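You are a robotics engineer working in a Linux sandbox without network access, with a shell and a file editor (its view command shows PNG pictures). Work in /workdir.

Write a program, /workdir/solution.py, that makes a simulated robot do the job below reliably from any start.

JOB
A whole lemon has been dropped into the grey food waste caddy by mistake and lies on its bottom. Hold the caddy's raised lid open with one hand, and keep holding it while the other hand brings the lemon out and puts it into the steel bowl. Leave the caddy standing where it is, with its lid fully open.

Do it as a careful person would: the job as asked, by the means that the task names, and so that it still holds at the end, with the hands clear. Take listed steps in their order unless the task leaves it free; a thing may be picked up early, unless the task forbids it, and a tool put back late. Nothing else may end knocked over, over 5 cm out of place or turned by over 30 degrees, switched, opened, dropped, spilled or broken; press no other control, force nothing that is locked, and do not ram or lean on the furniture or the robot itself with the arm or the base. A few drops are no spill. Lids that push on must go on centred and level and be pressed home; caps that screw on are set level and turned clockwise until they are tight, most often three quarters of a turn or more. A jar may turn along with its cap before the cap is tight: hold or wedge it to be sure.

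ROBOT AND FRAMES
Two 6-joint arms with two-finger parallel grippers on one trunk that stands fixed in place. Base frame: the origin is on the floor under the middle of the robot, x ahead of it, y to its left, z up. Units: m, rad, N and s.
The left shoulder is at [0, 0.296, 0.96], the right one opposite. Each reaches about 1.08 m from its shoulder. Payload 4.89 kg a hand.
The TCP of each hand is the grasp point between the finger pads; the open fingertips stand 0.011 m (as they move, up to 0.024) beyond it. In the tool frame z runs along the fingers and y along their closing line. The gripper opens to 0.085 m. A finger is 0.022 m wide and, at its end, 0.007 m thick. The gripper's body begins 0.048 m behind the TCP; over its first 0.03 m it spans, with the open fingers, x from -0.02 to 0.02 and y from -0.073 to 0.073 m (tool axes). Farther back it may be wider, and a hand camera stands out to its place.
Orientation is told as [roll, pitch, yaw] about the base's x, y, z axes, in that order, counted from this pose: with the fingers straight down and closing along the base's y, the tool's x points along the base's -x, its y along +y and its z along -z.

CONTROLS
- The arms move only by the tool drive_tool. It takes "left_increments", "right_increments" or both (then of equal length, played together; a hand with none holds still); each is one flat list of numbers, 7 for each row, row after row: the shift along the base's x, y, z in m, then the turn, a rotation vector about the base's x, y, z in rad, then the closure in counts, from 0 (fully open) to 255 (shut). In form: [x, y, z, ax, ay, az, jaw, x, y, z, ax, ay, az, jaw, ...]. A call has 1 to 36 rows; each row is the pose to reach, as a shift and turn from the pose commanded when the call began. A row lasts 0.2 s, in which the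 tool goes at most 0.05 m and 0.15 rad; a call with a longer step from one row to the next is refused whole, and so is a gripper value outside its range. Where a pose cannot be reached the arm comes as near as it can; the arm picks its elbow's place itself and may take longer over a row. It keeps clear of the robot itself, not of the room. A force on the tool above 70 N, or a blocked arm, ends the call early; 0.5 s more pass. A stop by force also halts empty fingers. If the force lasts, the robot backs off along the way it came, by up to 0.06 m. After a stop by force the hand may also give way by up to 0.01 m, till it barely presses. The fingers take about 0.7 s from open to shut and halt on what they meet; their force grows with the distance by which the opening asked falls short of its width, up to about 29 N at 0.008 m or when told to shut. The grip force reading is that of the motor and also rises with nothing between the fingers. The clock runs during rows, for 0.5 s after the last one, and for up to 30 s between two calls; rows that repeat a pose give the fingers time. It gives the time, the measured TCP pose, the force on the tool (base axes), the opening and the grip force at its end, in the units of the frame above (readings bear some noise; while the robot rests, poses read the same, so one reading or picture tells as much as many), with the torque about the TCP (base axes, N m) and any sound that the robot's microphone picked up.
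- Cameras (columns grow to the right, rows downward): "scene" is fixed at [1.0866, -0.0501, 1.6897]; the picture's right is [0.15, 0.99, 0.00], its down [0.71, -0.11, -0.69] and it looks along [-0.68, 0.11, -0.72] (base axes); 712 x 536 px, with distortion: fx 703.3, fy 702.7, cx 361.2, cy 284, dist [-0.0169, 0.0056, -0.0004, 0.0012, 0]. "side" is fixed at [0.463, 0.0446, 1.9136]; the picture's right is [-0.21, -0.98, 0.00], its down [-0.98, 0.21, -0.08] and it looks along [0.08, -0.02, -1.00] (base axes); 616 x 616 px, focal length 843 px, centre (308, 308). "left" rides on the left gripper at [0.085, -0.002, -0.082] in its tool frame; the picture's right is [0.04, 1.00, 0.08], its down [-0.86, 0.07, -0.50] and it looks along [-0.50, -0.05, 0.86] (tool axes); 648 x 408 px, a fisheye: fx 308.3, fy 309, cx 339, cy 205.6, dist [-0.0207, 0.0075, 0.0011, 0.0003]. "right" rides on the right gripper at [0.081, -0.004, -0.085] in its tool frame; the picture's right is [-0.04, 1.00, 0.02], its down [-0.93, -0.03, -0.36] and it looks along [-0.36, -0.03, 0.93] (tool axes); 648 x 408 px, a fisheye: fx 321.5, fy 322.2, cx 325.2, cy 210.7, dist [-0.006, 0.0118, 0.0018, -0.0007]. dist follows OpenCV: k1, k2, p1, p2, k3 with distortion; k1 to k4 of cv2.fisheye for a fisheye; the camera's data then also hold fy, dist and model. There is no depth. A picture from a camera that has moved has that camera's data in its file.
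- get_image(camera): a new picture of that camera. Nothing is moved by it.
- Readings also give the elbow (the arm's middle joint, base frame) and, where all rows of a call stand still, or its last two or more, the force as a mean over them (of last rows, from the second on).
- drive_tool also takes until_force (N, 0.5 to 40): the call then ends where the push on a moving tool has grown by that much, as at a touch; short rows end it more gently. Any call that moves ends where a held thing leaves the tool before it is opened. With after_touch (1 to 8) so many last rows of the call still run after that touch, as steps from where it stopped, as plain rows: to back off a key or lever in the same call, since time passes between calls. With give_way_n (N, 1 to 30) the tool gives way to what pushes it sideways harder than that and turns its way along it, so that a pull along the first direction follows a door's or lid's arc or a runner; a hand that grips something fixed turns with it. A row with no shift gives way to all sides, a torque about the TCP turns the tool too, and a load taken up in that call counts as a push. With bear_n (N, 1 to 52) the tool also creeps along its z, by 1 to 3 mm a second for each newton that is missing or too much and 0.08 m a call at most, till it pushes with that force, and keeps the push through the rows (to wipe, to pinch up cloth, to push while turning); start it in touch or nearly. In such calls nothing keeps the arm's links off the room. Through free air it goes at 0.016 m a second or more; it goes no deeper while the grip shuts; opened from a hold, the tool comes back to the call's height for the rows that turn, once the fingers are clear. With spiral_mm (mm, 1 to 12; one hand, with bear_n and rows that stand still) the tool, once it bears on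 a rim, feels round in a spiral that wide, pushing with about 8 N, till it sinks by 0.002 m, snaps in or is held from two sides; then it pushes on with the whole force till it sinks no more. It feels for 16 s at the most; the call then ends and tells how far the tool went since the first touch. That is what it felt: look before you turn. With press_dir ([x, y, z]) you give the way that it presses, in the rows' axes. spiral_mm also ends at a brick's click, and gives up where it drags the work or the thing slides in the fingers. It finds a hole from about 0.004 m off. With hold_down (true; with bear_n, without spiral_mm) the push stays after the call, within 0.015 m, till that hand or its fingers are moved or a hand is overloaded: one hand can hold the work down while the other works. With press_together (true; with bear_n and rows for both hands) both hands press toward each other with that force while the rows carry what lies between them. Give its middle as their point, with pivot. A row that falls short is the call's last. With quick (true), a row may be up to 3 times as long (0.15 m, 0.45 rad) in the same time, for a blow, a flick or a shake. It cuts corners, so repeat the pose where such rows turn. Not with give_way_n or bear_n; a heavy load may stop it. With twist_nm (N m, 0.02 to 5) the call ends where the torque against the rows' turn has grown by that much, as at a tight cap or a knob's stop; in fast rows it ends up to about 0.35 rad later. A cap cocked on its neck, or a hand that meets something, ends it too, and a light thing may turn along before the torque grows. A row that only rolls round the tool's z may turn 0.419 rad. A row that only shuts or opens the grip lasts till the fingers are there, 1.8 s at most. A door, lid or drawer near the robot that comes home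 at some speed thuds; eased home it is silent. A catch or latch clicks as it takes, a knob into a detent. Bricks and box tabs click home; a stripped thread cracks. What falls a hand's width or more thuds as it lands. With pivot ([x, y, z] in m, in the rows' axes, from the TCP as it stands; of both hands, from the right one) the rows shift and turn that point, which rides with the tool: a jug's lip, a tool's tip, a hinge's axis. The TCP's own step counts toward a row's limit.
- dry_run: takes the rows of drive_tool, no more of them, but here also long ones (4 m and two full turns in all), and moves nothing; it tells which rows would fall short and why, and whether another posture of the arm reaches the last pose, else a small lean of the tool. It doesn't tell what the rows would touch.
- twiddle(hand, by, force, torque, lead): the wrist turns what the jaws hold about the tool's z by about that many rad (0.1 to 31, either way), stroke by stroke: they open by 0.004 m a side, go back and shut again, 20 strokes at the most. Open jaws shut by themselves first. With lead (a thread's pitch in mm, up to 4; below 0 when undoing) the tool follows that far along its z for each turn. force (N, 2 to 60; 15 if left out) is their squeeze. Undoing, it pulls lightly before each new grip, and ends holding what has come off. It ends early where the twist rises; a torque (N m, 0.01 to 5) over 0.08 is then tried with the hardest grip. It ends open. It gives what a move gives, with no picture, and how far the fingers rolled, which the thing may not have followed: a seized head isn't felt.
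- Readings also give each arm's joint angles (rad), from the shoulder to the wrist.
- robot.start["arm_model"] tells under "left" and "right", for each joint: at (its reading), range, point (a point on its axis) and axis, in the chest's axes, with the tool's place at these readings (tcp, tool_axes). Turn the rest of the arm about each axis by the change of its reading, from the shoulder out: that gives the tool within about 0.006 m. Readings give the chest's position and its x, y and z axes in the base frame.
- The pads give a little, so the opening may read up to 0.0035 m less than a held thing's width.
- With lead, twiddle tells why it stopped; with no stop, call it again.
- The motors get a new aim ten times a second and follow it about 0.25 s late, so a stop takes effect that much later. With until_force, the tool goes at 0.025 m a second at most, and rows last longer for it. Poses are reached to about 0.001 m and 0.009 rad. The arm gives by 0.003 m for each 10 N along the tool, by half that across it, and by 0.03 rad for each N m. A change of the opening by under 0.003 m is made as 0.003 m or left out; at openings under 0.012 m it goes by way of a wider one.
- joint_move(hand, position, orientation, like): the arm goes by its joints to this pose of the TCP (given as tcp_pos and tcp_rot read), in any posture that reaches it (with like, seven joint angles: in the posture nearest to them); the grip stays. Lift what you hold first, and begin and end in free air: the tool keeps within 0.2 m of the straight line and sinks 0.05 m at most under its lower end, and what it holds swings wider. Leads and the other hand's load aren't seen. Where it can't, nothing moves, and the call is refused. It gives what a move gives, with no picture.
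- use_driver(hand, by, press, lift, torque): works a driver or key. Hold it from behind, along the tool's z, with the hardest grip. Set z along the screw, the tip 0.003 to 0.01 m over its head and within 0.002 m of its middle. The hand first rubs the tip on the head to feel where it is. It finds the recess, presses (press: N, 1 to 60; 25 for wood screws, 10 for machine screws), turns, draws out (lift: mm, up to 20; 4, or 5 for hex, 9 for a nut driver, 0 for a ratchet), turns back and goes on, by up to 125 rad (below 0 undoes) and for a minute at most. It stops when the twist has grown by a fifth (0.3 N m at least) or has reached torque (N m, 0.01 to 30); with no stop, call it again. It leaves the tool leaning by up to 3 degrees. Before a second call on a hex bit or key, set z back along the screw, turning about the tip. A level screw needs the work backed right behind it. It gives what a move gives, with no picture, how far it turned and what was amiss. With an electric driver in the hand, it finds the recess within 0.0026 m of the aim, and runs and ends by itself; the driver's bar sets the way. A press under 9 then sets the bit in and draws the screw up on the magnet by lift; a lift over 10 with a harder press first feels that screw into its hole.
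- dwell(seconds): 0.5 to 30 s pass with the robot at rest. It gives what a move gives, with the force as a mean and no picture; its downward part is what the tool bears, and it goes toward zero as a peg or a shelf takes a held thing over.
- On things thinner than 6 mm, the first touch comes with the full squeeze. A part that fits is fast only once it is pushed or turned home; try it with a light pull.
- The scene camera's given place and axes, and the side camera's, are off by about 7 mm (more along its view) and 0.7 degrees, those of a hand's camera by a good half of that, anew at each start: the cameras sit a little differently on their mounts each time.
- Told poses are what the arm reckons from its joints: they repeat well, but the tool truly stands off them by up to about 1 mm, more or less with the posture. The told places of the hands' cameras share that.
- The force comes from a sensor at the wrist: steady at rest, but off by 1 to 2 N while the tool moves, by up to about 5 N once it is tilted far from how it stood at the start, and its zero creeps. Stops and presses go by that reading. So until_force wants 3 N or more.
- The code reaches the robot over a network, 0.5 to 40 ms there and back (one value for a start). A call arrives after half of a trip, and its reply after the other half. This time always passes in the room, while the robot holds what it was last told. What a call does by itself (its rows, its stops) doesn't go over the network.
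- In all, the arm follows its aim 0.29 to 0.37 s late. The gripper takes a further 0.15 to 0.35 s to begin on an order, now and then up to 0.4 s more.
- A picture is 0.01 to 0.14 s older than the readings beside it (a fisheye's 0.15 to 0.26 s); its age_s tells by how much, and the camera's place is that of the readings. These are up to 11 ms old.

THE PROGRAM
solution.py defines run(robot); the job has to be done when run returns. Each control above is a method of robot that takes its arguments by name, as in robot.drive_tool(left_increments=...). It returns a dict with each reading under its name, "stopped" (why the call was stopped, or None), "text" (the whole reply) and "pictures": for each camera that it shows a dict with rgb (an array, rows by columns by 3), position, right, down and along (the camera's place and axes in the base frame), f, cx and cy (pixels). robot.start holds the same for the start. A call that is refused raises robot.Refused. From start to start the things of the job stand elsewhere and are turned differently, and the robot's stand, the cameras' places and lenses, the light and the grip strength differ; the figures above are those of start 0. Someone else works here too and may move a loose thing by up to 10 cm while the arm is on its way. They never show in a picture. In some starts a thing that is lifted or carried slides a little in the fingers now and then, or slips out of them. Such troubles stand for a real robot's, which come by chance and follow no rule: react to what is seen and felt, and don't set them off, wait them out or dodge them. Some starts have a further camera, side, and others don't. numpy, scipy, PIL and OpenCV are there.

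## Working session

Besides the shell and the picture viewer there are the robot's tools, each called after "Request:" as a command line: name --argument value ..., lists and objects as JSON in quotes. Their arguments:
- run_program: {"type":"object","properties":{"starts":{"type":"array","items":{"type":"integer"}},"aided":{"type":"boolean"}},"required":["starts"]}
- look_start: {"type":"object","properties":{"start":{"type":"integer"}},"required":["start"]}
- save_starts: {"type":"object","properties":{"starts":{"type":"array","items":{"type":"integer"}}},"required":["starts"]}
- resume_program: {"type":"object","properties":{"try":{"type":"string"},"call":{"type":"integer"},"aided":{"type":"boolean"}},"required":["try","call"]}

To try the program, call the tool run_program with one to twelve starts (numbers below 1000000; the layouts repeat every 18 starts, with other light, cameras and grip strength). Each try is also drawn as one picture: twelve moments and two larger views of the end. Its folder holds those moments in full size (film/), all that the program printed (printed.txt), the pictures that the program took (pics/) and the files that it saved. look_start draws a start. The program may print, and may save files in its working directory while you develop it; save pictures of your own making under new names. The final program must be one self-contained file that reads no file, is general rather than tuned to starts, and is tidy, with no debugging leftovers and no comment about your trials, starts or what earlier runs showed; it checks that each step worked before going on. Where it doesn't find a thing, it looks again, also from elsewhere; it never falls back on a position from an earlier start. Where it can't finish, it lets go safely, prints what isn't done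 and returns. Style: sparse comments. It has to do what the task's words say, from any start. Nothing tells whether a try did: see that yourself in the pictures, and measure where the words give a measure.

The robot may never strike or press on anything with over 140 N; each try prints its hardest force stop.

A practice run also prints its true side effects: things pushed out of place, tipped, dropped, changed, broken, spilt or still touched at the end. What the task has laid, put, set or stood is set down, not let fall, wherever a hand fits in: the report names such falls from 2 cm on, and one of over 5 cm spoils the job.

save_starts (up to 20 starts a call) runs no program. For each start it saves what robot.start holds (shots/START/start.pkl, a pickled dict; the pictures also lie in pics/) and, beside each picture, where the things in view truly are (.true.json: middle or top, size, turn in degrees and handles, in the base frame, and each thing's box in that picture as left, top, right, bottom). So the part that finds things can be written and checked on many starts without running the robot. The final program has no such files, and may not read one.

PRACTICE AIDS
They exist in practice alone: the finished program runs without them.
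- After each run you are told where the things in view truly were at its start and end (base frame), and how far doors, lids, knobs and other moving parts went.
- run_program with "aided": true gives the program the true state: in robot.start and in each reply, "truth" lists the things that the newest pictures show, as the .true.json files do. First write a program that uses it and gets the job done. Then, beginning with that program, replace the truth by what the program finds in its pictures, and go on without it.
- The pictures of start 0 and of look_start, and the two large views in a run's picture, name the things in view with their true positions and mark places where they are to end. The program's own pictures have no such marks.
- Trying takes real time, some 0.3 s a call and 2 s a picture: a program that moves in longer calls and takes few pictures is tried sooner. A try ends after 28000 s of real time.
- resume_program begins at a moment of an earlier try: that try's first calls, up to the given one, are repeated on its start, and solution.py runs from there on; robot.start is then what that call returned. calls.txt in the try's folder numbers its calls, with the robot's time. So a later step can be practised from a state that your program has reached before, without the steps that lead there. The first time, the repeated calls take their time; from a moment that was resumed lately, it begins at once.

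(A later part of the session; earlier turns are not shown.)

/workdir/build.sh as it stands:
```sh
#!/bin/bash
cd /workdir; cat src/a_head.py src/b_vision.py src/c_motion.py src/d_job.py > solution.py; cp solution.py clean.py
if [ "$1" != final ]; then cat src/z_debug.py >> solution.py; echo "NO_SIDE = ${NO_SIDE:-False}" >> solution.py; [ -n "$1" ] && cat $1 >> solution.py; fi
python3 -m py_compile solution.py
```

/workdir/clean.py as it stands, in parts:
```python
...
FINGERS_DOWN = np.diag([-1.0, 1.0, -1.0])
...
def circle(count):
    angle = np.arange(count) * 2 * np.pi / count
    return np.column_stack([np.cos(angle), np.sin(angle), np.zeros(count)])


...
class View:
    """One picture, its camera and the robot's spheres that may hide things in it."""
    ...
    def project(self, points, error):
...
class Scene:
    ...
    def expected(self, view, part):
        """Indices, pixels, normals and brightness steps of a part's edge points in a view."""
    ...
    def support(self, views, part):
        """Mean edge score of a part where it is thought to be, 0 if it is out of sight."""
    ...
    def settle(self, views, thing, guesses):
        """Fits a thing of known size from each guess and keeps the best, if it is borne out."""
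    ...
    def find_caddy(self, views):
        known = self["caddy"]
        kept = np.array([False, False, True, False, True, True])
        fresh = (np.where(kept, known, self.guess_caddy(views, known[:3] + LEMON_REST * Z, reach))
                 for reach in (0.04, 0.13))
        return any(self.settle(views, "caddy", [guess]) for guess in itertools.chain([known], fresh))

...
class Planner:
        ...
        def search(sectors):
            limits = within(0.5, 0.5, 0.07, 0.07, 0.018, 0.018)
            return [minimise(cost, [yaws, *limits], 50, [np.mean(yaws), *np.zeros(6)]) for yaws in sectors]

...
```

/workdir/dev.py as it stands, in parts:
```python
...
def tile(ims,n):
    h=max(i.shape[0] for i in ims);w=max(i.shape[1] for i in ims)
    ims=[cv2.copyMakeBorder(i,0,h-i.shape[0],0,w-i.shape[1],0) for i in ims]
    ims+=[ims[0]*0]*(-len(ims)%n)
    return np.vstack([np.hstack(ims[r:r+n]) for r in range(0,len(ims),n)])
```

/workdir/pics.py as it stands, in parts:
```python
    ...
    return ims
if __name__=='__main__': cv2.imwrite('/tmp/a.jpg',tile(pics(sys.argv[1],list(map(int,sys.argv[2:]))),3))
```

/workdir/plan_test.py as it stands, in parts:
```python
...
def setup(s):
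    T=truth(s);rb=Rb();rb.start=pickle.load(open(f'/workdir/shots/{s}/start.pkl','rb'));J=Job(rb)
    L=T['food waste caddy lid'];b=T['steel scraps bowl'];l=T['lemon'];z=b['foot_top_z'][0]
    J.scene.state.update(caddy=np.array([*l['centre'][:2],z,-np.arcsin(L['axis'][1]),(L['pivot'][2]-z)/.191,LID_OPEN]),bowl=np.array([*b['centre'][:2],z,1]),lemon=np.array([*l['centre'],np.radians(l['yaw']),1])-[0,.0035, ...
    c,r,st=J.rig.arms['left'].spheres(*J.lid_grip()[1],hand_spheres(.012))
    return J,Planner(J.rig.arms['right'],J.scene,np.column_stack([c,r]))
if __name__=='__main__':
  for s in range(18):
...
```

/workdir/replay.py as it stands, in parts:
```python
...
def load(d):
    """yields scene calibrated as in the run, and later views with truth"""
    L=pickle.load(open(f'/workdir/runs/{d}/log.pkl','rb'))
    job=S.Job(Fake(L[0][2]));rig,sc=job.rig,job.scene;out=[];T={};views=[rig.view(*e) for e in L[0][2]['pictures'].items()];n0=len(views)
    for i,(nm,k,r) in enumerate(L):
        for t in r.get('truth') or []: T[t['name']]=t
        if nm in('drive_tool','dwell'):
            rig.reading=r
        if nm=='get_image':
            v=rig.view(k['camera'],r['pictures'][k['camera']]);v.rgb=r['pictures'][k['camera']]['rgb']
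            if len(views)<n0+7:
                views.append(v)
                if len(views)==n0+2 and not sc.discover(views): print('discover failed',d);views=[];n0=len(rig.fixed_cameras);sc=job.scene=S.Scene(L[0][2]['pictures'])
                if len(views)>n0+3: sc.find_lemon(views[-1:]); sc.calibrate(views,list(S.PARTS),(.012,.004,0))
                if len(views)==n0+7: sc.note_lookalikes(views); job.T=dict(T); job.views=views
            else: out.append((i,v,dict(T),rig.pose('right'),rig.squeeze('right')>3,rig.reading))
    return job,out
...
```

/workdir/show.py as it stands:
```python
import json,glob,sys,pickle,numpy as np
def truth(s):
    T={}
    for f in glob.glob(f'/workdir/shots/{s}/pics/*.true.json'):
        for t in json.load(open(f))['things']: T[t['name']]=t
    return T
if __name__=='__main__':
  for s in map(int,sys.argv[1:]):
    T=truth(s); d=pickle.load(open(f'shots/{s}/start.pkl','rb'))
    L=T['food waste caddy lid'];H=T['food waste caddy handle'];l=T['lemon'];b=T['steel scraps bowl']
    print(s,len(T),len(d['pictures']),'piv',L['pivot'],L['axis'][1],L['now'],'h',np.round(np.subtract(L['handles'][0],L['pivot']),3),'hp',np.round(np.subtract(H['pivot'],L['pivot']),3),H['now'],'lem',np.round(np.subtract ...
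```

```bash
cd /workdir && python3 - <<'E'
import pickle,glob,re
for d in sorted(glob.glob('runs/0*_start*')):
    try: lines=open(d+'/log.txt').read().split('\n')
    except: continue
    r=[(float(m.group(3)),float(m.group(2)),float(m.group(1))) for l in lines if ' right ' in l for m in [re.search(r'jaw ([\d.]+) ([\d.]+) ([\d.]+)',l)] if m]
    le=[float(m.group(3)) for l in lines if ' left ' in l for m in [re.search(r'jaw ([\d.]+) ([\d.]+) ([\d.]+)',l)] if m]
    if r and max(r)[0]>3 and d<'runs/018': print(d[5:],max(r),max(le or [0]),end=' | ')
E
```

```text
016_start6 (15.9, 0.0605, 90.0) 20.9 | 016_start8 (10.4, 0.0632, 80.0) 15.9 | 017_start0 (14.9, 0.0633, 84.0) 17.1 | 017_start10 (13.7, 0.0624, 84.0) 16.6 | 017_start6 (13.4, 0.0528, 111.0) 21.3 | 017_start8 (11.8, 0.0629, 84.0) 16.2 | 
```

```bash
cd /workdir && ls runs | tr '\n' ' '; df -h /workdir | tail -1; for d in runs/019_start* runs/018*; do echo -n "${d#runs/} L:"; grep " left " $d/log.txt | grep -o "jaw 240.0 [0-9.]* [0-9.]*" | head -1 | cut -d' ' -f3,4 | tr '\n' ' '; grep " right 3 " $d/log.txt | grep -o "jaw [0-9.]* [0-9.]* [0-9.]*" | awk '$4>1.5{printf "%.1f/%.1f/%.1fN ", 85*(1-$2/255), $3*1000, $4}'; echo; done
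```

```text
002_start0 003_start0 004_start12 004_start6 004_start7 004_start8 005_start0 006_start0 006_start1 006_start2 006_start3 006_start4 006_start5 007_start5 008_start10 008_start11 008_start12 008_start13 008_start14 008_start15 008_start16 008_start17 008_start6 008_start7 008_start8 008_start9 009_start6 010_start9 011_start6 012_start9 013_start6 014_start6 015_start9 016_start6 016_start8 017_start0 017_start10 017_start6 017_start8 018_start20 019_start21 019_start22 019_start23 019_start24 019_start25 019_start26 019_start27 019_start28 019_start29 019_start30 019_start31 019_start32 020_start20 020_start21 020_start22 020_start23 020_start24 020_start25 020_start26 020_start27 /dev/vda        252G  3.7G   78G   5% /
019_start21 L:0.0127 19.0 54.0/56.0/4.1N 51.0/54.7/9.6N 48.0/54.3/13.9N 
019_start22 L:0.0116 25.4 54.0/55.1/2.1N 51.0/54.1/9.1N 48.0/53.0/14.8N 
019_start23 L:0.0125 24.8 54.0/55.2/2.7N 51.0/54.0/8.3N 48.0/52.8/15.9N 
019_start24 L:0.0113 22.9 51.0/53.9/7.2N 48.0/52.8/14.6N 
019_start25 L:0.0128 28.0 57.0/57.6/3.2N 54.0/56.4/8.9N 51.0/55.3/13.6N 51.0/55.3/13.2N 
019_start26 L:0.0112 37.0 60.0/63.3/15.1N 54.0/55.2/3.6N 51.0/54.0/11.4N 51.0/53.6/8.8N 
019_start27 L:0.0132 29.6 54.0/54.7/5.9N 51.0/53.5/14.5N 
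019_start28 L:0.0116 39.2 54.0/55.1/2.7N 51.0/53.7/12.8N 
019_start29 L:0.012 27.3 54.0/55.3/2.2N 51.0/54.0/9.9N 48.0/52.8/20.3N 48.0/52.4/18.6N 
019_start30 L:0.0125 23.0 54.0/55.1/2.7N 51.0/53.9/9.2N 48.0/53.1/15.0N 
019_start31 L:0.0128 20.9 54.0/55.9/3.4N 51.0/54.7/9.8N 48.0/54.1/14.9N 
019_start32 L:0.0124 24.1 54.0/55.6/3.0N 51.0/54.0/9.6N 48.0/53.2/15.5N 48.0/53.2/15.7N 
018_start20 L:0.0128 20.6 54.0/55.7/5.2N 51.0/54.5/10.6N 
```

```bash
cd /workdir && python3 - <<'E'
import pickle,glob,re,os
for d in sorted(glob.glob('runs/0*_start*')):
    if d>='runs/016' or not os.path.exists(d+'/log.pkl'): continue
    try: L=pickle.load(open(d+'/log.pkl','rb'))
    except Exception as e: continue
    try:
        r=[(x['right_gripper_force'],x['right_opening'],k['right_increments'][-1]) for n,k,x in L if n=='drive_tool' and 'right_increments' in k]
        le=[x['left_gripper_force'] for n,k,x in L if n=='drive_tool']
        print(d[5:],max(r),max(le))
    except Exception as e: print(d,e)
E
```

```text
005_start0 (28.3, 0.0573, 255.0) 29.3
006_start0 (29.0, 0.0624, 255.0) 28.9
006_start1 (34.4, 0.0591, 255.0) 38.3
006_start2 (28.9, 0.0516, 255.0) 31.1
006_start3 (26.4, 0.0512, 255.0) 30.5
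006_start4 (30.7, 0.0596, 255.0) 33.2
006_start5 (0.2, 0.0851, 0.0) 31.4
007_start5 (29.5, 0.0528, 255.0) 31.1
008_start10 (26.5, 0.0597, 255.0) 29.0
008_start11 (22.8, 0.0555, 255.0) 22.9
008_start12 (32.3, 0.0577, 255.0) 33.4
008_start13 (35.8, 0.0527, 255.0) 36.3
008_start14 (26.1, 0.0524, 255.0) 27.3
008_start15 (31.2, 0.0575, 255.0) 37.3
008_start16 (22.4, 0.0605, 255.0) 23.2
008_start17 (34.5, 0.0576, 255.0) 38.6
008_start6 (30.0, 0.0532, 255.0) 36.4
008_start7 (27.5, 0.0524, 255.0) 29.9
008_start8 (22.7, 0.0621, 255.0) 23.6
008_start9 (40.3, 0.0467, 255.0) 45.2
```

```bash
cd /workdir && sed -n 145,153p runs/020_start26/calls.txt | cut -c1-160; cat > extra_slip.py <<'E'


def run(robot):
    def show(tag, r):
        R = Rotation.from_euler("xyz", r["right_tcp_rot"]).as_matrix() @ FINGERS_DOWN
        l = [(np.round((np.array(t["centre"]) - r["right_tcp_pos"]) @ R * 1000).tolist(), t["yaw"], t["tilt"]) for t in r.get("truth") or [] if t["name"] == "lemon"]
        print(tag, r["time_s"], r["right_tcp_pos"], r["right_opening"], r["right_gripper_force"], r["right_wrist_force"], *l, r["stopped"] or "")
    for _ in range(3): show("wait", robot.dwell(seconds=1.0))
    d = np.array([0.0445, -0.0613, -0.112]) / 14
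    for _ in range(10):
        r = robot.drive_tool(right_increments=[*d / 2, 0, 0, 0, 102, *d, 0, 0, 0, 102], until_force=4); show("move", r)
E
./build.sh extra_slip.py
```

```text
145 347.7 s dwell
146 355.0 s drive_tool
147 356.0 s dwell
148 356.0 s get_image
149 356.0 s get_image
150 358.8 s drive_tool
151 360.5 s drive_tool
152 361.5 s dwell
153 362.7 s drive_tool
```

Request:
resume_program --try "020_start26" --call 147 --aided true

```text
start 26: the program ran to its end; ended at 372 s after 13 calls; force stops 0; side effects: caddy lid is still touched; picture: runs/021_start26/film.png
truly, at the start (base frame, m): food waste caddy lid middle [0.618, -0.029, 1.104], turned to 108.0 degrees (shut 0.0, open 108.0); lemon middle [0.622, -0.15, 0.876], turned -88.0 degrees; steel scraps bowl middle [0.537, 0.156, 0.88], turned -78.0 degrees; food waste caddy handle middle [0.619, -0.063, 0.987], turned to -94.0 degrees (shut -94.0, open 94.0)
truly, at the end (base frame, m): food waste caddy lid middle [0.618, -0.028, 1.104], turned to 107.9 degrees (shut 0.0, open 108.0); lemon middle [0.541, 0.167, 0.876], turned -67.0 degrees; steel scraps bowl middle [0.534, 0.143, 0.88], turned -90.0 degrees; food waste caddy handle middle [0.619, -0.062, 0.987], turned to -94.0 degrees (shut -94.0, open 94.0); pineapple chunk middle [0.773, 0.197, 0.865], turned 18.0 degrees; pineapple chunk middle [0.783, 0.143, 0.863], turned -27.0 degrees; pineapple chunk middle [0.785, 0.173, 0.865], turned -70.0 degrees; pineapple chunk middle [0.798, 0.202, 0.864], turned 107.0 degrees; fruit plate middle [0.81, 0.18, 0.855], turned -75.0 degrees; pineapple chunk middle [0.81, 0.139, 0.861], turned 22.0 degrees; food waste caddy middle [0.622, -0.149, 0.931], turned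 2.0 degrees; pineapple chunk middle [0.807, 0.225, 0.861], turned -15.0 degrees; pineapple chunk middle [0.823, 0.183, 0.86], turned 119.0 degrees; pineapple chunk middle [0.837, 0.147, 0.86], turned -27.0 degrees; pineapple chunk middle [0.845, 0.19, 0.859], turned 56.0 degrees; pineapple chunk middle [0.851, 0.166, 0.862], turned -113.0 degrees
truly, parts that move: food waste caddy lid turns from 0 (shut) to 108 (open) degrees: 108 at the start, 107.9 to 108 on the way, 107.9 at the end; food waste caddy handle turns from -94 (shut) to 94 (open) degrees: -94 at the start, -94 to -94 on the way, -94 at the end
wait 357.5 [0.4998, 0.2108, 0.9878] 0.0528 9.2 [0.3, 0.7, -0.4] ([1.0, -1.0, 2.0], -29.0, 61) 
wait 359.0 [0.4998, 0.2108, 0.9878] 0.0528 9.8 [0.4, 0.7, -0.2] ([1.0, -1.0, 2.0], -29.0, 61) 
wait 360.5 [0.4998, 0.2108, 0.9878] 0.0528 9.7 [0.4, 0.9, -0.2] ([1.0, -1.0, 2.0], -29.0, 61) 
move 362.5 [0.5036, 0.2065, 0.9802] 0.0552 0.0 [-1.2, 1.5, 1.5] ([-2.0, -3.0, 105.0], -47.0, 71) stopped in row 2 (right hand): the held thing left the tool; the commanded pose is now the measured one
move 363.5 [0.5068, 0.2025, 0.972] 0.0512 0.1 [0.1, 0.2, 0.2] ([-0.0, 1.0, 105.0], -67.0, 30) 
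move 364.5 [0.5099, 0.1978, 0.9637] 0.0512 0.1 [-0.7, 1.1, 1.0] ([1.0, 2.0, 95.0], -67.0, 30) 
move 365.6 [0.5128, 0.1929, 0.9556] 0.0512 0.1 [-0.5, 0.2, 0.1] ([3.0, 4.0, 86.0], -67.0, 30) 
move 366.6 [0.5159, 0.1891, 0.9477] 0.0512 0.1 [-0.1, 0.4, 0.4] ([4.0, 5.0, 77.0], -67.0, 30) 
move 367.6 [0.52, 0.1849, 0.9403] 0.0512 0.1 [0.3, 1.0, 0.5] ([6.0, 5.0, 67.0], -67.0, 30) 
move 368.7 [0.5228, 0.1798, 0.9322] 0.0512 0.0 [-0.4, 0.9, 0.5] ([8.0, 7.0, 58.0], -67.0, 30) 
move 369.7 [0.5258, 0.1758, 0.9241] 0.0512 0.0 [0.7, 0.3, 0.2] ([9.0, 8.0, 48.0], -67.0, 30) 
move 371.3 [0.5286, 0.1725, 0.9172] 0.0512 0.4 [0.2, 1.2, 1.3] ([8.0, 7.0, 42.0], -67.0, 26) stopped in row 2 (right hand): the force on the tool changed by as much as was asked; the commanded pose now lies on the row's line, as far along as the tool got
move 372.4 [0.5297, 0.1715, 0.9162] 0.0512 0.0 [-0.3, 0.8, 0.6] ([7.0, 4.0, 41.0], -67.0, 27) stopped in row 2 (right hand): the force on the tool changed by as much as was asked; the commanded pose now lies on the row's line, as far along as the tool got
```

```bash
cd /workdir && grep -n "left the tool" runs/016_start8/log.txt | cut -c1-200; cat plan_test.py; cat > topview.py <<'E'
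from replay import *
def top(d):
    L=pickle.load(open(f'/workdir/runs/{d}/log.pkl','rb')); st=L[0][2]
    T={t['name']:t for t in st['truth']}
    z=T['steel scraps bowl']['foot_top_z'][0]
    cam='side' if 'side' in st['pictures'] else 'scene'
    v=S.View(cam,st['pictures'][cam],np.zeros((1,4)))
    xs=np.arange(0.95,0.3,-0.002); ys=np.arange(0.6,-0.45,-0.002)
    P=np.stack([*np.meshgrid(xs,ys,indexing='ij'),np.full((len(xs),len(ys)),z)],-1)
    px=v.project(P,np.zeros(6)).astype(np.float32)
    m=cv2.remap(st['pictures'][cam]['rgb'][...,::-1].copy(),px[...,0],px[...,1],cv2.INTER_LINEAR)
    last=st
    for nm,k,r in L:
        if nm=='drive_tool' and 'right_increments' in k and last['right_gripper_force']>4:
            for row in np.reshape(k['right_increments'],(-1,7)):
                p=row[:3]+last['right_tcp_pos']; cv2.circle(m,(int((0.6-p[1])/0.002),int((0.95-p[0])/0.002)),2,(0,0,255),-1)
        if nm in('drive_tool','dwell'): last=r
    cv2.putText(m,d+' '+cam,(5,20),0,.6,(255,0,0),2)
    for x in (0.4,0.5,0.6): cv2.line(m,(0,int((0.95-x)/0.002)),(15,int((0.95-x)/0.002)),(255,0,0),2)
    return m
if __name__=='__main__':
    cv2.imwrite('/tmp/a.jpg',tile([top(p.split('/')[-1]) for a in sys.argv[1:] for p in sorted(glob.glob(f'/workdir/runs/{a}*'))],3))
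E
python3 topview.py 019_start2
```

```text
68:45 92.6 right 27 [0.5033, 0.2113, 0.9879] jaw 80.0 0.0577 0.0 F [0.4, 0.7, 3.8] [-0.5, 0.1, 0.6] stopped in row 27 (right hand): the held thing left the tool; the commanded pose is now the measured
import sys,time,pickle;sys.path.insert(0,'/workdir')
from clean import *
from show import truth
np.set_printoptions(precision=3,suppress=True,linewidth=170)
eul=lambda R:np.round(Rotation.from_matrix(R@FINGERS_DOWN).as_euler('xyz',degrees=True))
class Rb: pass
def setup(s):
    T=truth(s);rb=Rb();rb.start=pickle.load(open(f'/workdir/shots/{s}/start.pkl','rb'));J=Job(rb)
    L=T['food waste caddy lid'];b=T['steel scraps bowl'];l=T['lemon'];z=b['foot_top_z'][0]
    J.scene.state.update(caddy=np.array([*l['centre'][:2],z,-np.arcsin(L['axis'][1]),(L['pivot'][2]-z)/.191,LID_OPEN]),bowl=np.array([*b['centre'][:2],z,1]),lemon=np.array([*l['centre'],np.radians(l['yaw']),1])-[0,.0035,0,0,0])
    c,r,st=J.rig.arms['left'].spheres(*J.lid_grip()[1],hand_spheres(.012))
    return J,Planner(J.rig.arms['right'],J.scene,np.column_stack([c,r]))
if __name__=='__main__':
  for s in range(18):
    J,P=setup(s);t=time.time()
    if s==0: print(J.rig.spheres('right')[8],J.rig.spheres('left')[8])
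    hi,lo,room=P.pick(J.scene['lemon']);t1=time.time()
    h2,l2,r2=P.place(hi,lo[1].T@turn(J.scene['lemon'][3]*Z)@X);t2=time.time()
    sp=np.vstack([hand_spheres(.06),LOAD_SPHERE]);path=[hi]+P.route(hi,h2,sp)
    r3=min(P.clearance(blend(a,b,np.linspace(0,1,30)),sp,True).min() for a,b in zip(path,path[1:]))
    print(s,'s%.2f'%P.caddy[4],eul(lo[1]),(hi[0]-lo[0])[:2],'%.4f'%room,'|',eul(l2[1]),(l2[0]-P.bowl[:3])[:2],'%.4f'%r2,'|',*[p-P.caddy[:3] for p,a in path[1:-1]],'%.3f'%r3,'t %.1f %.1f %.1f'%(t1-t,t2-t1,time.time()-t2))
```

View /tmp/a.jpg

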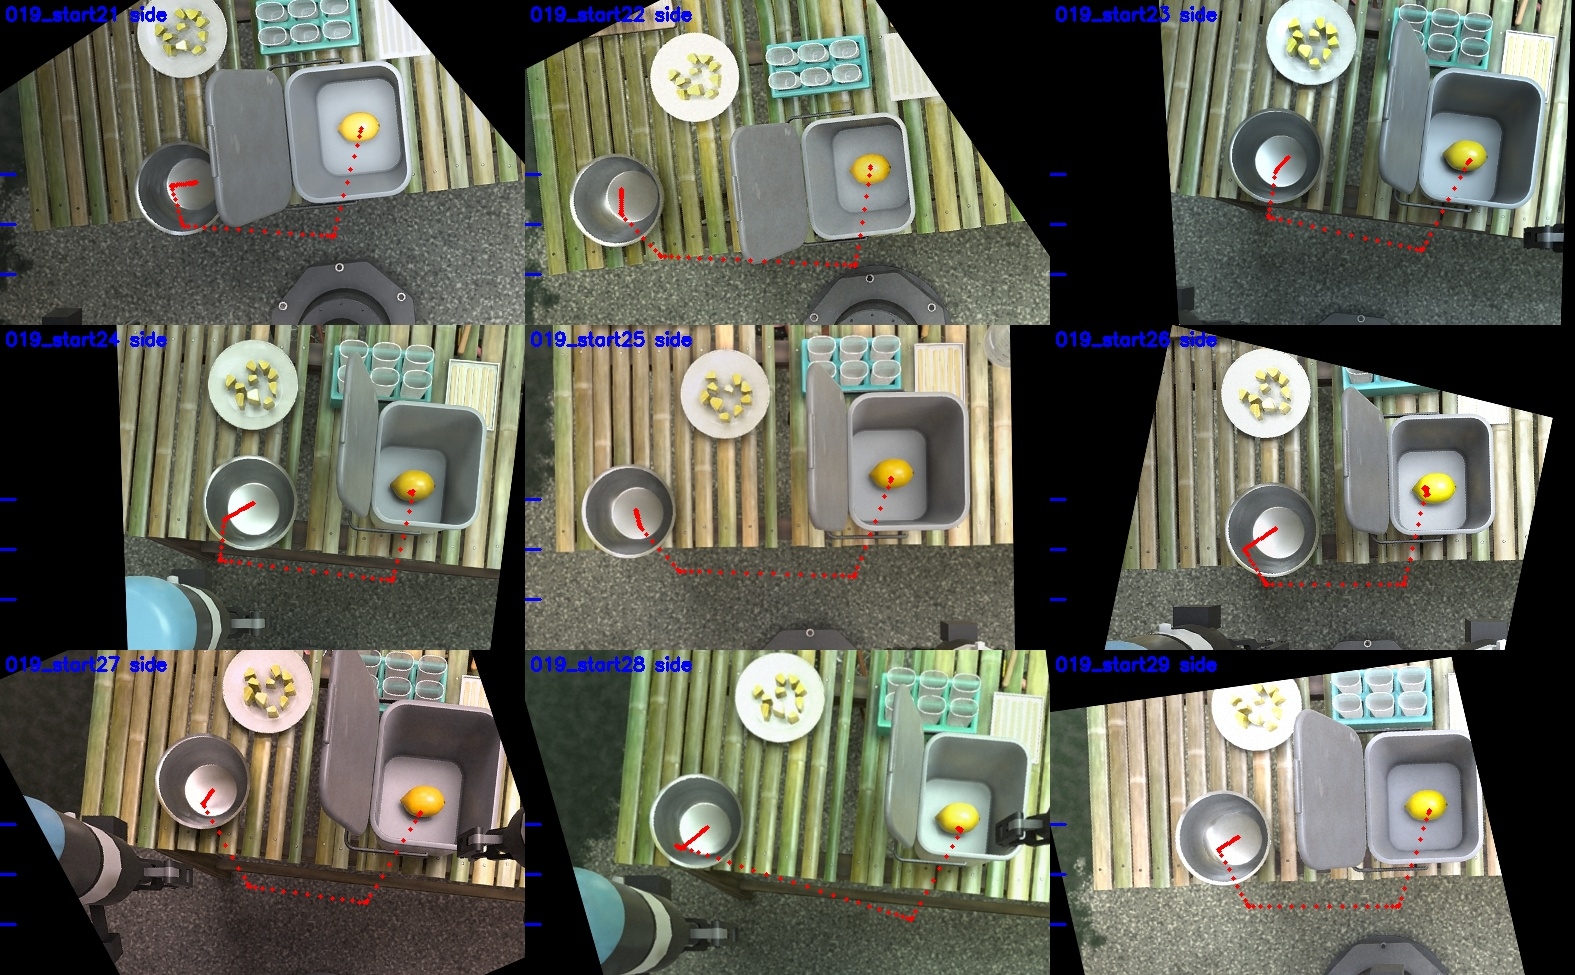

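```bash
cd /workdir && cat > extra_slip.py <<'E'


def run(robot):
    def show(tag, r):
        R = Rotation.from_euler("xyz", r["right_tcp_rot"]).as_matrix() @ FINGERS_DOWN
        l = [(np.round((np.array(t["centre"]) - r["right_tcp_pos"]) @ R * 1000).tolist(), t["yaw"], t["tilt"]) for t in r.get("truth") or [] if t["name"] == "lemon"]
        print(tag, r["time_s"], r["right_tcp_pos"], r["right_opening"], r["right_gripper_force"], *l, (r["stopped"] or "")[:60])
    show("grip", robot.drive_tool(right_increments=[0, 0, 0, 0, 0, 0, 111] * 3))
    for _ in range(2): show("wait", robot.dwell(seconds=1.0))
    d = np.array([0.0445, -0.0613, -0.112]) / 14
    for _ in range(7):
        r = robot.drive_tool(right_increments=[*d / 2, 0, 0, 0, 111, *d, 0, 0, 0, 111], until_force=4); show("move", r)
E
./build.sh extra_slip.py
```

```text
(no output)
```

Request:
resume_program --try "020_start26" --call 147 --aided true

```text
start 26: the program ran to its end; ended at 368 s after 10 calls; force stops 0; side effects: caddy lid is still touched; lemon is still touched; picture: runs/022_start26/film.png
truly, at the start (base frame, m): food waste caddy lid middle [0.618, -0.029, 1.104], turned to 108.0 degrees (shut 0.0, open 108.0); lemon middle [0.622, -0.15, 0.876], turned -88.0 degrees; steel scraps bowl middle [0.537, 0.156, 0.88], turned -78.0 degrees; food waste caddy handle middle [0.619, -0.063, 0.987], turned to -94.0 degrees (shut -94.0, open 94.0)
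truly, at the end (base frame, m): food waste caddy lid middle [0.618, -0.028, 1.104], turned to 108.0 degrees (shut 0.0, open 108.0); lemon middle [0.522, 0.179, 0.93], turned -29.0 degrees; steel scraps bowl middle [0.537, 0.156, 0.88], turned -78.0 degrees; food waste caddy handle middle [0.619, -0.062, 0.987], turned to -94.0 degrees (shut -94.0, open 94.0); pineapple chunk middle [0.773, 0.197, 0.865], turned 18.0 degrees; pineapple chunk middle [0.785, 0.173, 0.865], turned -70.0 degrees; pineapple chunk middle [0.783, 0.143, 0.863], turned -27.0 degrees; pineapple chunk middle [0.798, 0.202, 0.864], turned 107.0 degrees; food waste caddy middle [0.622, -0.149, 0.931], turned 2.0 degrees; fruit plate middle [0.81, 0.18, 0.855], turned -75.0 degrees; pineapple chunk middle [0.807, 0.225, 0.861], turned -15.0 degrees; pineapple chunk middle [0.81, 0.139, 0.861], turned 22.0 degrees; pineapple chunk middle [0.823, 0.183, 0.86], turned 119.0 degrees; pineapple chunk middle [0.837, 0.147, 0.86], turned -27.0 degrees; pineapple chunk middle [0.845, 0.19, 0.859], turned 56.0 degrees; pineapple chunk middle [0.851, 0.166, 0.862], turned -113.0 degrees
truly, parts that move: food waste caddy lid turns from 0 (shut) to 108 (open) degrees: 108 at the start, 108 to 108 on the way, 108 at the end; food waste caddy handle turns from -94 (shut) to 94 (open) degrees: -94 at the start, -94 to -94 on the way, -94 at the end
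grip 357.4 [0.5, 0.2108, 0.9881] 0.052 19.3 ([1.0, -1.0, 2.0], -29.0, 61) 
wait 358.9 [0.4999, 0.2108, 0.9881] 0.052 18.8 ([1.0, -1.0, 2.0], -29.0, 61) 
wait 360.4 [0.4999, 0.2108, 0.9881] 0.052 18.9 ([1.0, -1.0, 2.0], -29.0, 61) 
move 361.5 [0.5031, 0.2066, 0.9799] 0.052 19.8 ([1.0, -1.0, 2.0], -29.0, 61) 
move 362.5 [0.5062, 0.2018, 0.9722] 0.052 19.8 ([1.0, -1.0, 2.0], -29.0, 61) 
move 363.5 [0.5097, 0.1974, 0.9641] 0.052 18.8 ([0.0, -2.0, 2.0], -29.0, 61) 
move 364.6 [0.513, 0.1937, 0.9559] 0.052 19.9 ([1.0, -1.0, 2.0], -29.0, 61) 
move 365.6 [0.5158, 0.1886, 0.9481] 0.052 20.2 ([1.0, -1.0, 2.0], -29.0, 61) 
move 366.6 [0.5199, 0.1846, 0.9398] 0.052 19.7 ([0.0, -2.0, 2.0], -29.0, 61) 
move 367.7 [0.5231, 0.1802, 0.9318] 0.052 19.9 ([1.0, -2.0, 2.0], -29.0, 61)
```

```bash
cd /workdir && cat > extra_slip.py <<'E'


def run(robot):
    def show(tag, r):
        R = Rotation.from_euler("xyz", r["right_tcp_rot"]).as_matrix() @ FINGERS_DOWN
        l = [(np.round((np.array(t["centre"]) - r["right_tcp_pos"]) @ R * 1000).tolist(), t["yaw"], t["tilt"]) for t in r.get("truth") or [] if t["name"] == "lemon"]
        print(tag, r["time_s"], r["right_tcp_pos"][2], r["right_opening"], r["right_gripper_force"], *l, (r["stopped"] or "")[:60])
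        return r["right_gripper_force"] < 2
    d = np.array([0.0445, -0.0613, -0.112]) / 14
    for tag, s, k in [("still", 0, {}), ("still", 0, {}), ("still uf", 0, {"until_force": 4}), ("up", -1, {}), ("up uf", -1, {"until_force": 4}), ("down", 1, {}), ("down", 1, {}), ("down", 1, {})] + [("down uf", 1, {"until_force": 4})] * 5:
        if show(tag, robot.drive_tool(right_increments=[*d * s / 2, 0, 0, 0, 102, *d * s, 0, 0, 0, 102], **k)):
            show("wait", robot.dwell(seconds=0.5)); show("wait", robot.dwell(seconds=1.0)); break
E
./build.sh extra_slip.py
```

```text
(no output)
```

Request:
resume_program --try "020_start26" --call 147 --aided true

```text
start 26: the program ran to its end; ended at 369 s after 13 calls; force stops 0; side effects: caddy lid is still touched; lemon is still touched; picture: runs/023_start26/film.png
truly, at the start (base frame, m): food waste caddy lid middle [0.618, -0.029, 1.104], turned to 108.0 degrees (shut 0.0, open 108.0); lemon middle [0.622, -0.15, 0.876], turned -88.0 degrees; steel scraps bowl middle [0.537, 0.156, 0.88], turned -78.0 degrees; food waste caddy handle middle [0.619, -0.063, 0.987], turned to -94.0 degrees (shut -94.0, open 94.0)
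truly, at the end (base frame, m): food waste caddy lid middle [0.618, -0.028, 1.104], turned to 108.0 degrees (shut 0.0, open 108.0); lemon middle [0.519, 0.183, 0.938], turned -29.0 degrees; steel scraps bowl middle [0.537, 0.156, 0.88], turned -78.0 degrees; food waste caddy handle middle [0.619, -0.062, 0.987], turned to -94.0 degrees (shut -94.0, open 94.0); pineapple chunk middle [0.773, 0.197, 0.865], turned 18.0 degrees; pineapple chunk middle [0.785, 0.173, 0.865], turned -70.0 degrees; pineapple chunk middle [0.783, 0.143, 0.863], turned -27.0 degrees; pineapple chunk middle [0.798, 0.202, 0.864], turned 107.0 degrees; food waste caddy middle [0.622, -0.149, 0.931], turned 2.0 degrees; pineapple chunk middle [0.807, 0.225, 0.861], turned -15.0 degrees; fruit plate middle [0.81, 0.18, 0.855], turned -75.0 degrees; pineapple chunk middle [0.81, 0.139, 0.861], turned 22.0 degrees; pineapple chunk middle [0.823, 0.183, 0.86], turned 119.0 degrees; pineapple chunk middle [0.837, 0.147, 0.86], turned -27.0 degrees; pineapple chunk middle [0.845, 0.19, 0.859], turned 56.0 degrees; pineapple chunk middle [0.851, 0.166, 0.862], turned -113.0 degrees
truly, parts that move: food waste caddy lid turns from 0 (shut) to 108 (open) degrees: 108 at the start, 108 to 108 on the way, 108 at the end; food waste caddy handle turns from -94 (shut) to 94 (open) degrees: -94 at the start, -94 to -94 on the way, -94 at the end
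still 357.0 0.9878 0.0528 9.2 ([1.0, -1.0, 2.0], -29.0, 61) 
still 358.1 0.9878 0.0528 9.8 ([1.0, -1.0, 2.0], -29.0, 61) 
still uf 359.1 0.9878 0.0528 9.7 ([1.0, -1.0, 2.0], -29.0, 61) 
up 360.1 0.996 0.0528 9.2 ([1.0, -2.0, 2.0], -29.0, 61) 
up uf 361.2 1.0041 0.0528 9.5 ([1.0, -2.0, 2.0], -29.0, 61) 
down 362.2 0.9962 0.0528 9.4 ([1.0, -2.0, 2.0], -29.0, 61) 
down 363.2 0.9881 0.0528 9.5 ([1.0, -2.0, 2.0], -29.0, 61) 
down 364.3 0.9803 0.0528 9.5 ([1.0, -2.0, 2.0], -29.0, 61) 
down uf 365.3 0.9717 0.0528 9.7 ([1.0, -1.0, 2.0], -29.0, 61) 
down uf 366.4 0.964 0.0528 9.4 ([1.0, -1.0, 2.0], -29.0, 61) 
down uf 367.4 0.9559 0.0528 9.5 ([1.0, -1.0, 2.0], -29.0, 61) 
down uf 368.4 0.9483 0.0528 9.6 ([1.0, -1.0, 2.0], -29.0, 61) 
down uf 369.5 0.9395 0.0528 9.5 ([0.0, -2.0, 2.0], -29.0, 61)
```

```bash
cd /workdir && cat > extra_slip.py <<'E'


def run(robot):
    def show(tag, r):
        R = Rotation.from_euler("xyz", r["right_tcp_rot"]).as_matrix() @ FINGERS_DOWN
        l = [(np.round((np.array(t["centre"]) - r["right_tcp_pos"]) @ R * 1000).tolist(), t["yaw"], t["tilt"]) for t in r.get("truth") or [] if t["name"] == "lemon"]
        print(tag, r["time_s"], r["right_tcp_pos"][2], r["right_opening"], r["right_gripper_force"], *l, (r["stopped"] or "")[:60])
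        return r["right_gripper_force"] < 2
    d = np.array([0.0445, -0.0613, -0.112]) / 14
    U = {"until_force": 4}
    for tag, w, s, k in [("down uf", 0, 1, U), ("up uf", 1, -1, U), ("down", 3, 1, {}), ("up uf", 3, -1, U), ("down uf", 3, 1, U), ("down uf", 3, 1, U)]:
        for _ in range(w): robot.dwell(seconds=1.0)
        if show(tag, robot.drive_tool(right_increments=[*d * s / 2, 0, 0, 0, 102, *d * s, 0, 0, 0, 102], **k)):
            show("wait", robot.dwell(seconds=0.5)); show("wait", robot.dwell(seconds=1.0)); break
E
./build.sh extra_slip.py
```

```text
(no output)
```

Request:
resume_program --try "020_start26" --call 147 --aided true

```text
start 26: the program ran to its end; ended at 382 s after 19 calls; force stops 0; side effects: caddy lid is still touched; lemon is still touched; picture: runs/024_start26/film.png
truly, at the start (base frame, m): food waste caddy lid middle [0.618, -0.029, 1.104], turned to 108.0 degrees (shut 0.0, open 108.0); lemon middle [0.622, -0.15, 0.876], turned -88.0 degrees; steel scraps bowl middle [0.537, 0.156, 0.88], turned -78.0 degrees; food waste caddy handle middle [0.619, -0.063, 0.987], turned to -94.0 degrees (shut -94.0, open 94.0)
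truly, at the end (base frame, m): food waste caddy lid middle [0.618, -0.028, 1.104], turned to 108.0 degrees (shut 0.0, open 108.0); lemon middle [0.506, 0.201, 0.97], turned -29.0 degrees; steel scraps bowl middle [0.537, 0.156, 0.88], turned -78.0 degrees; food waste caddy handle middle [0.619, -0.062, 0.987], turned to -94.0 degrees (shut -94.0, open 94.0); pineapple chunk middle [0.773, 0.197, 0.865], turned 18.0 degrees; food waste caddy middle [0.622, -0.149, 0.931], turned 2.0 degrees; pineapple chunk middle [0.785, 0.173, 0.865], turned -70.0 degrees; pineapple chunk middle [0.783, 0.143, 0.863], turned -27.0 degrees; pineapple chunk middle [0.798, 0.202, 0.864], turned 107.0 degrees; pineapple chunk middle [0.807, 0.225, 0.861], turned -15.0 degrees; fruit plate middle [0.81, 0.18, 0.855], turned -75.0 degrees; pineapple chunk middle [0.81, 0.139, 0.861], turned 22.0 degrees; pineapple chunk middle [0.823, 0.183, 0.86], turned 119.0 degrees; pineapple chunk middle [0.837, 0.147, 0.86], turned -27.0 degrees; ice lolly mould middle [0.837, -0.009, 0.892], turned -86.0 degrees; pineapple chunk middle [0.845, 0.19, 0.859], turned 56.0 degrees
truly, parts that move: food waste caddy lid turns from 0 (shut) to 108 (open) degrees: 108 at the start, 108 to 108 on the way, 108 at the end; food waste caddy handle turns from -94 (shut) to 94 (open) degrees: -94 at the start, -94 to -94 on the way, -94 at the end
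down uf 357.0 0.9802 0.0528 9.2 ([1.0, -2.0, 2.0], -29.0, 61) 
up uf 359.6 0.9873 0.0528 9.3 ([0.0, -1.0, 1.0], -29.0, 61) 
down 365.1 0.9799 0.0528 9.5 ([1.0, -1.0, 2.0], -29.0, 61) 
up uf 370.7 0.9874 0.0528 9.9 ([1.0, -2.0, 1.0], -29.0, 61) 
down uf 376.2 0.9802 0.0528 9.6 ([1.0, -1.0, 1.0], -29.0, 61) 
down uf 381.8 0.9718 0.0528 9.3 ([0.0, -2.0, 2.0], -29.0, 61)
```

```bash
cd /workdir && cat > lid_check.py <<'E'
import os; os.environ['OMP_NUM_THREADS']='1'; os.environ['OPENBLAS_NUM_THREADS']='1'
from replay import *
from multiprocessing import Pool
def one(d):
    job,out=load(d); sc=job.scene; s=d
    for vs in ([o[1] for o in out[:2]],[out[2][1]],[o[1] for o in out[-2:]]):
        sc.find_caddy(vs); c=sc['caddy'].copy(); s+=f" | {np.degrees(c[5]):.1f} {sc.support(vs,'lid'):.2f} ("+' '.join(f"{v.camera[0]}{sc.support([v],'lid'):.2f}/{len(sc.expected(v,'lid')[0])}" for v in vs)+') wrong'
        w=[]
        for a in (100,92,84,76):
            g=c.copy(); g[5]=np.radians(a); sc.settle(vs,'caddy',[g])
            if abs(sc['caddy'][5]-c[5])>0.03: w.append(sc.support(vs,'lid'))
        s+=f" {max(w or [0]):.2f}"
        sc.state['caddy']=c
    return s
if __name__=='__main__':
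    ds=[p.split('/')[-1] for a in sys.argv[1:] for p in sorted(glob.glob(f'/workdir/runs/{a}_start*'))]
    with Pool(2) as p:
        for s in p.imap(one,ds): print(s,flush=True)
E
python3 lid_check.py 017 018 019
```

```text
017_start0 | 108.2 0.74 (l0.75/37 r0.72/15) wrong 0.50 | 108.0 0.75 (r0.75/15) wrong 0.50 | 108.4 0.83 (l0.80/37 r0.86/35) wrong 0.60
017_start10 | 108.2 0.89 (l0.90/40 r0.87/15) wrong 0.56 | 108.0 0.86 (r0.86/15) wrong 0.46 | 108.3 0.85 (l0.89/38 r0.81/40) wrong 0.64
017_start6 | 108.0 0.65 (l0.59/56 r0.84/16) wrong 0.58 | 107.9 0.84 (r0.84/16) wrong 0.51 | 107.2 0.70 (l0.58/56 r0.85/44) wrong 0.51
017_start8 | 107.5 0.59 (l0.60/56 r0.55/14) wrong 0.55 | 107.5 0.57 (r0.57/14) wrong 0.48 | 107.0 0.73 (l0.67/56 r0.82/42) wrong 0.59
018_start20 | 108.1 0.68 (l0.63/37 r0.82/13) wrong 0.52 | 108.2 0.83 (r0.83/13) wrong 0.53 | 108.1 0.84 (l0.78/36 r0.91/33) wrong 0.54
019_start21 | 108.2 0.66 (l0.69/35 r0.59/12) wrong 0.59 | 108.2 0.59 (r0.59/12) wrong 0.60 | 108.3 0.78 (l0.69/35 r0.85/41) wrong 0.47
019_start22 | 108.0 0.66 (l0.67/35 r0.63/14) wrong 0.58 | 108.0 0.64 (r0.64/14) wrong 0.58 | 107.8 0.87 (l0.78/35 r0.93/49) wrong 0.69
019_start23 | 107.9 0.83 (l0.86/42 r0.76/14) wrong 0.50 | 108.2 0.80 (r0.80/14) wrong 0.52 | 108.1 0.86 (l0.86/42 r0.87/36) wrong 0.53
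019_start24 | 108.3 0.68 (l0.64/37 r0.77/15) wrong 0.51 | 108.2 0.80 (r0.80/15) wrong 0.45 | 108.1 0.70 (l0.60/37 r0.81/38) wrong 0.52
019_start25 | 108.4 0.80 (l0.79/35 r0.82/12) wrong 0.52 | 108.0 0.83 (r0.83/12) wrong 0.52 | 108.3 0.78 (l0.69/35 r0.88/31) wrong 0.43
019_start26 | 108.0 0.79 (l0.77/37 r0.83/16) wrong 0.55 | 108.1 0.84 (r0.84/16) wrong 0.52 | 108.1 0.80 (l0.69/37 r0.90/45) wrong 0.70
019_start27 | 108.3 0.76 (l0.78/44 r0.00/10) wrong 0.54 | 108.3 0.00 (r0.00/10) wrong 0.59 | 108.2 0.84 (l0.80/42 r0.91/26) wrong 0.53
019_start28 | 108.2 0.73 (l0.72/36 r0.74/15) wrong 0.56 | 108.0 0.74 (r0.74/15) wrong 0.49 | 108.2 0.78 (l0.67/36 r0.89/34) wrong 0.66
019_start29 | 108.3 0.81 (l0.80/36 r0.84/16) wrong 0.47 | 108.3 0.84 (r0.84/16) wrong 0.47 | 108.4 0.84 (l0.74/35 r0.92/39) wrong 0.54
019_start30 | 108.3 0.77 (l0.75/37 r0.82/12) wrong 0.46 | 108.5 0.81 (r0.81/12) wrong 0.57 | 108.4 0.82 (l0.76/37 r0.89/34) wrong 0.57
019_start31 | 107.9 0.69 (l0.65/36 r0.80/12) wrong 0.43 | 107.8 0.78 (r0.78/12) wrong 0.51 | 107.5 0.80 (l0.73/36 r0.87/38) wrong 0.55
019_start32 | 108.1 0.81 (l0.78/37 r0.00/10) wrong 0.53 | 108.1 0.00 (r0.00/10) wrong 0.66 | 108.0 0.82 (l0.74/36 r0.93/28) wrong 0.46
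```

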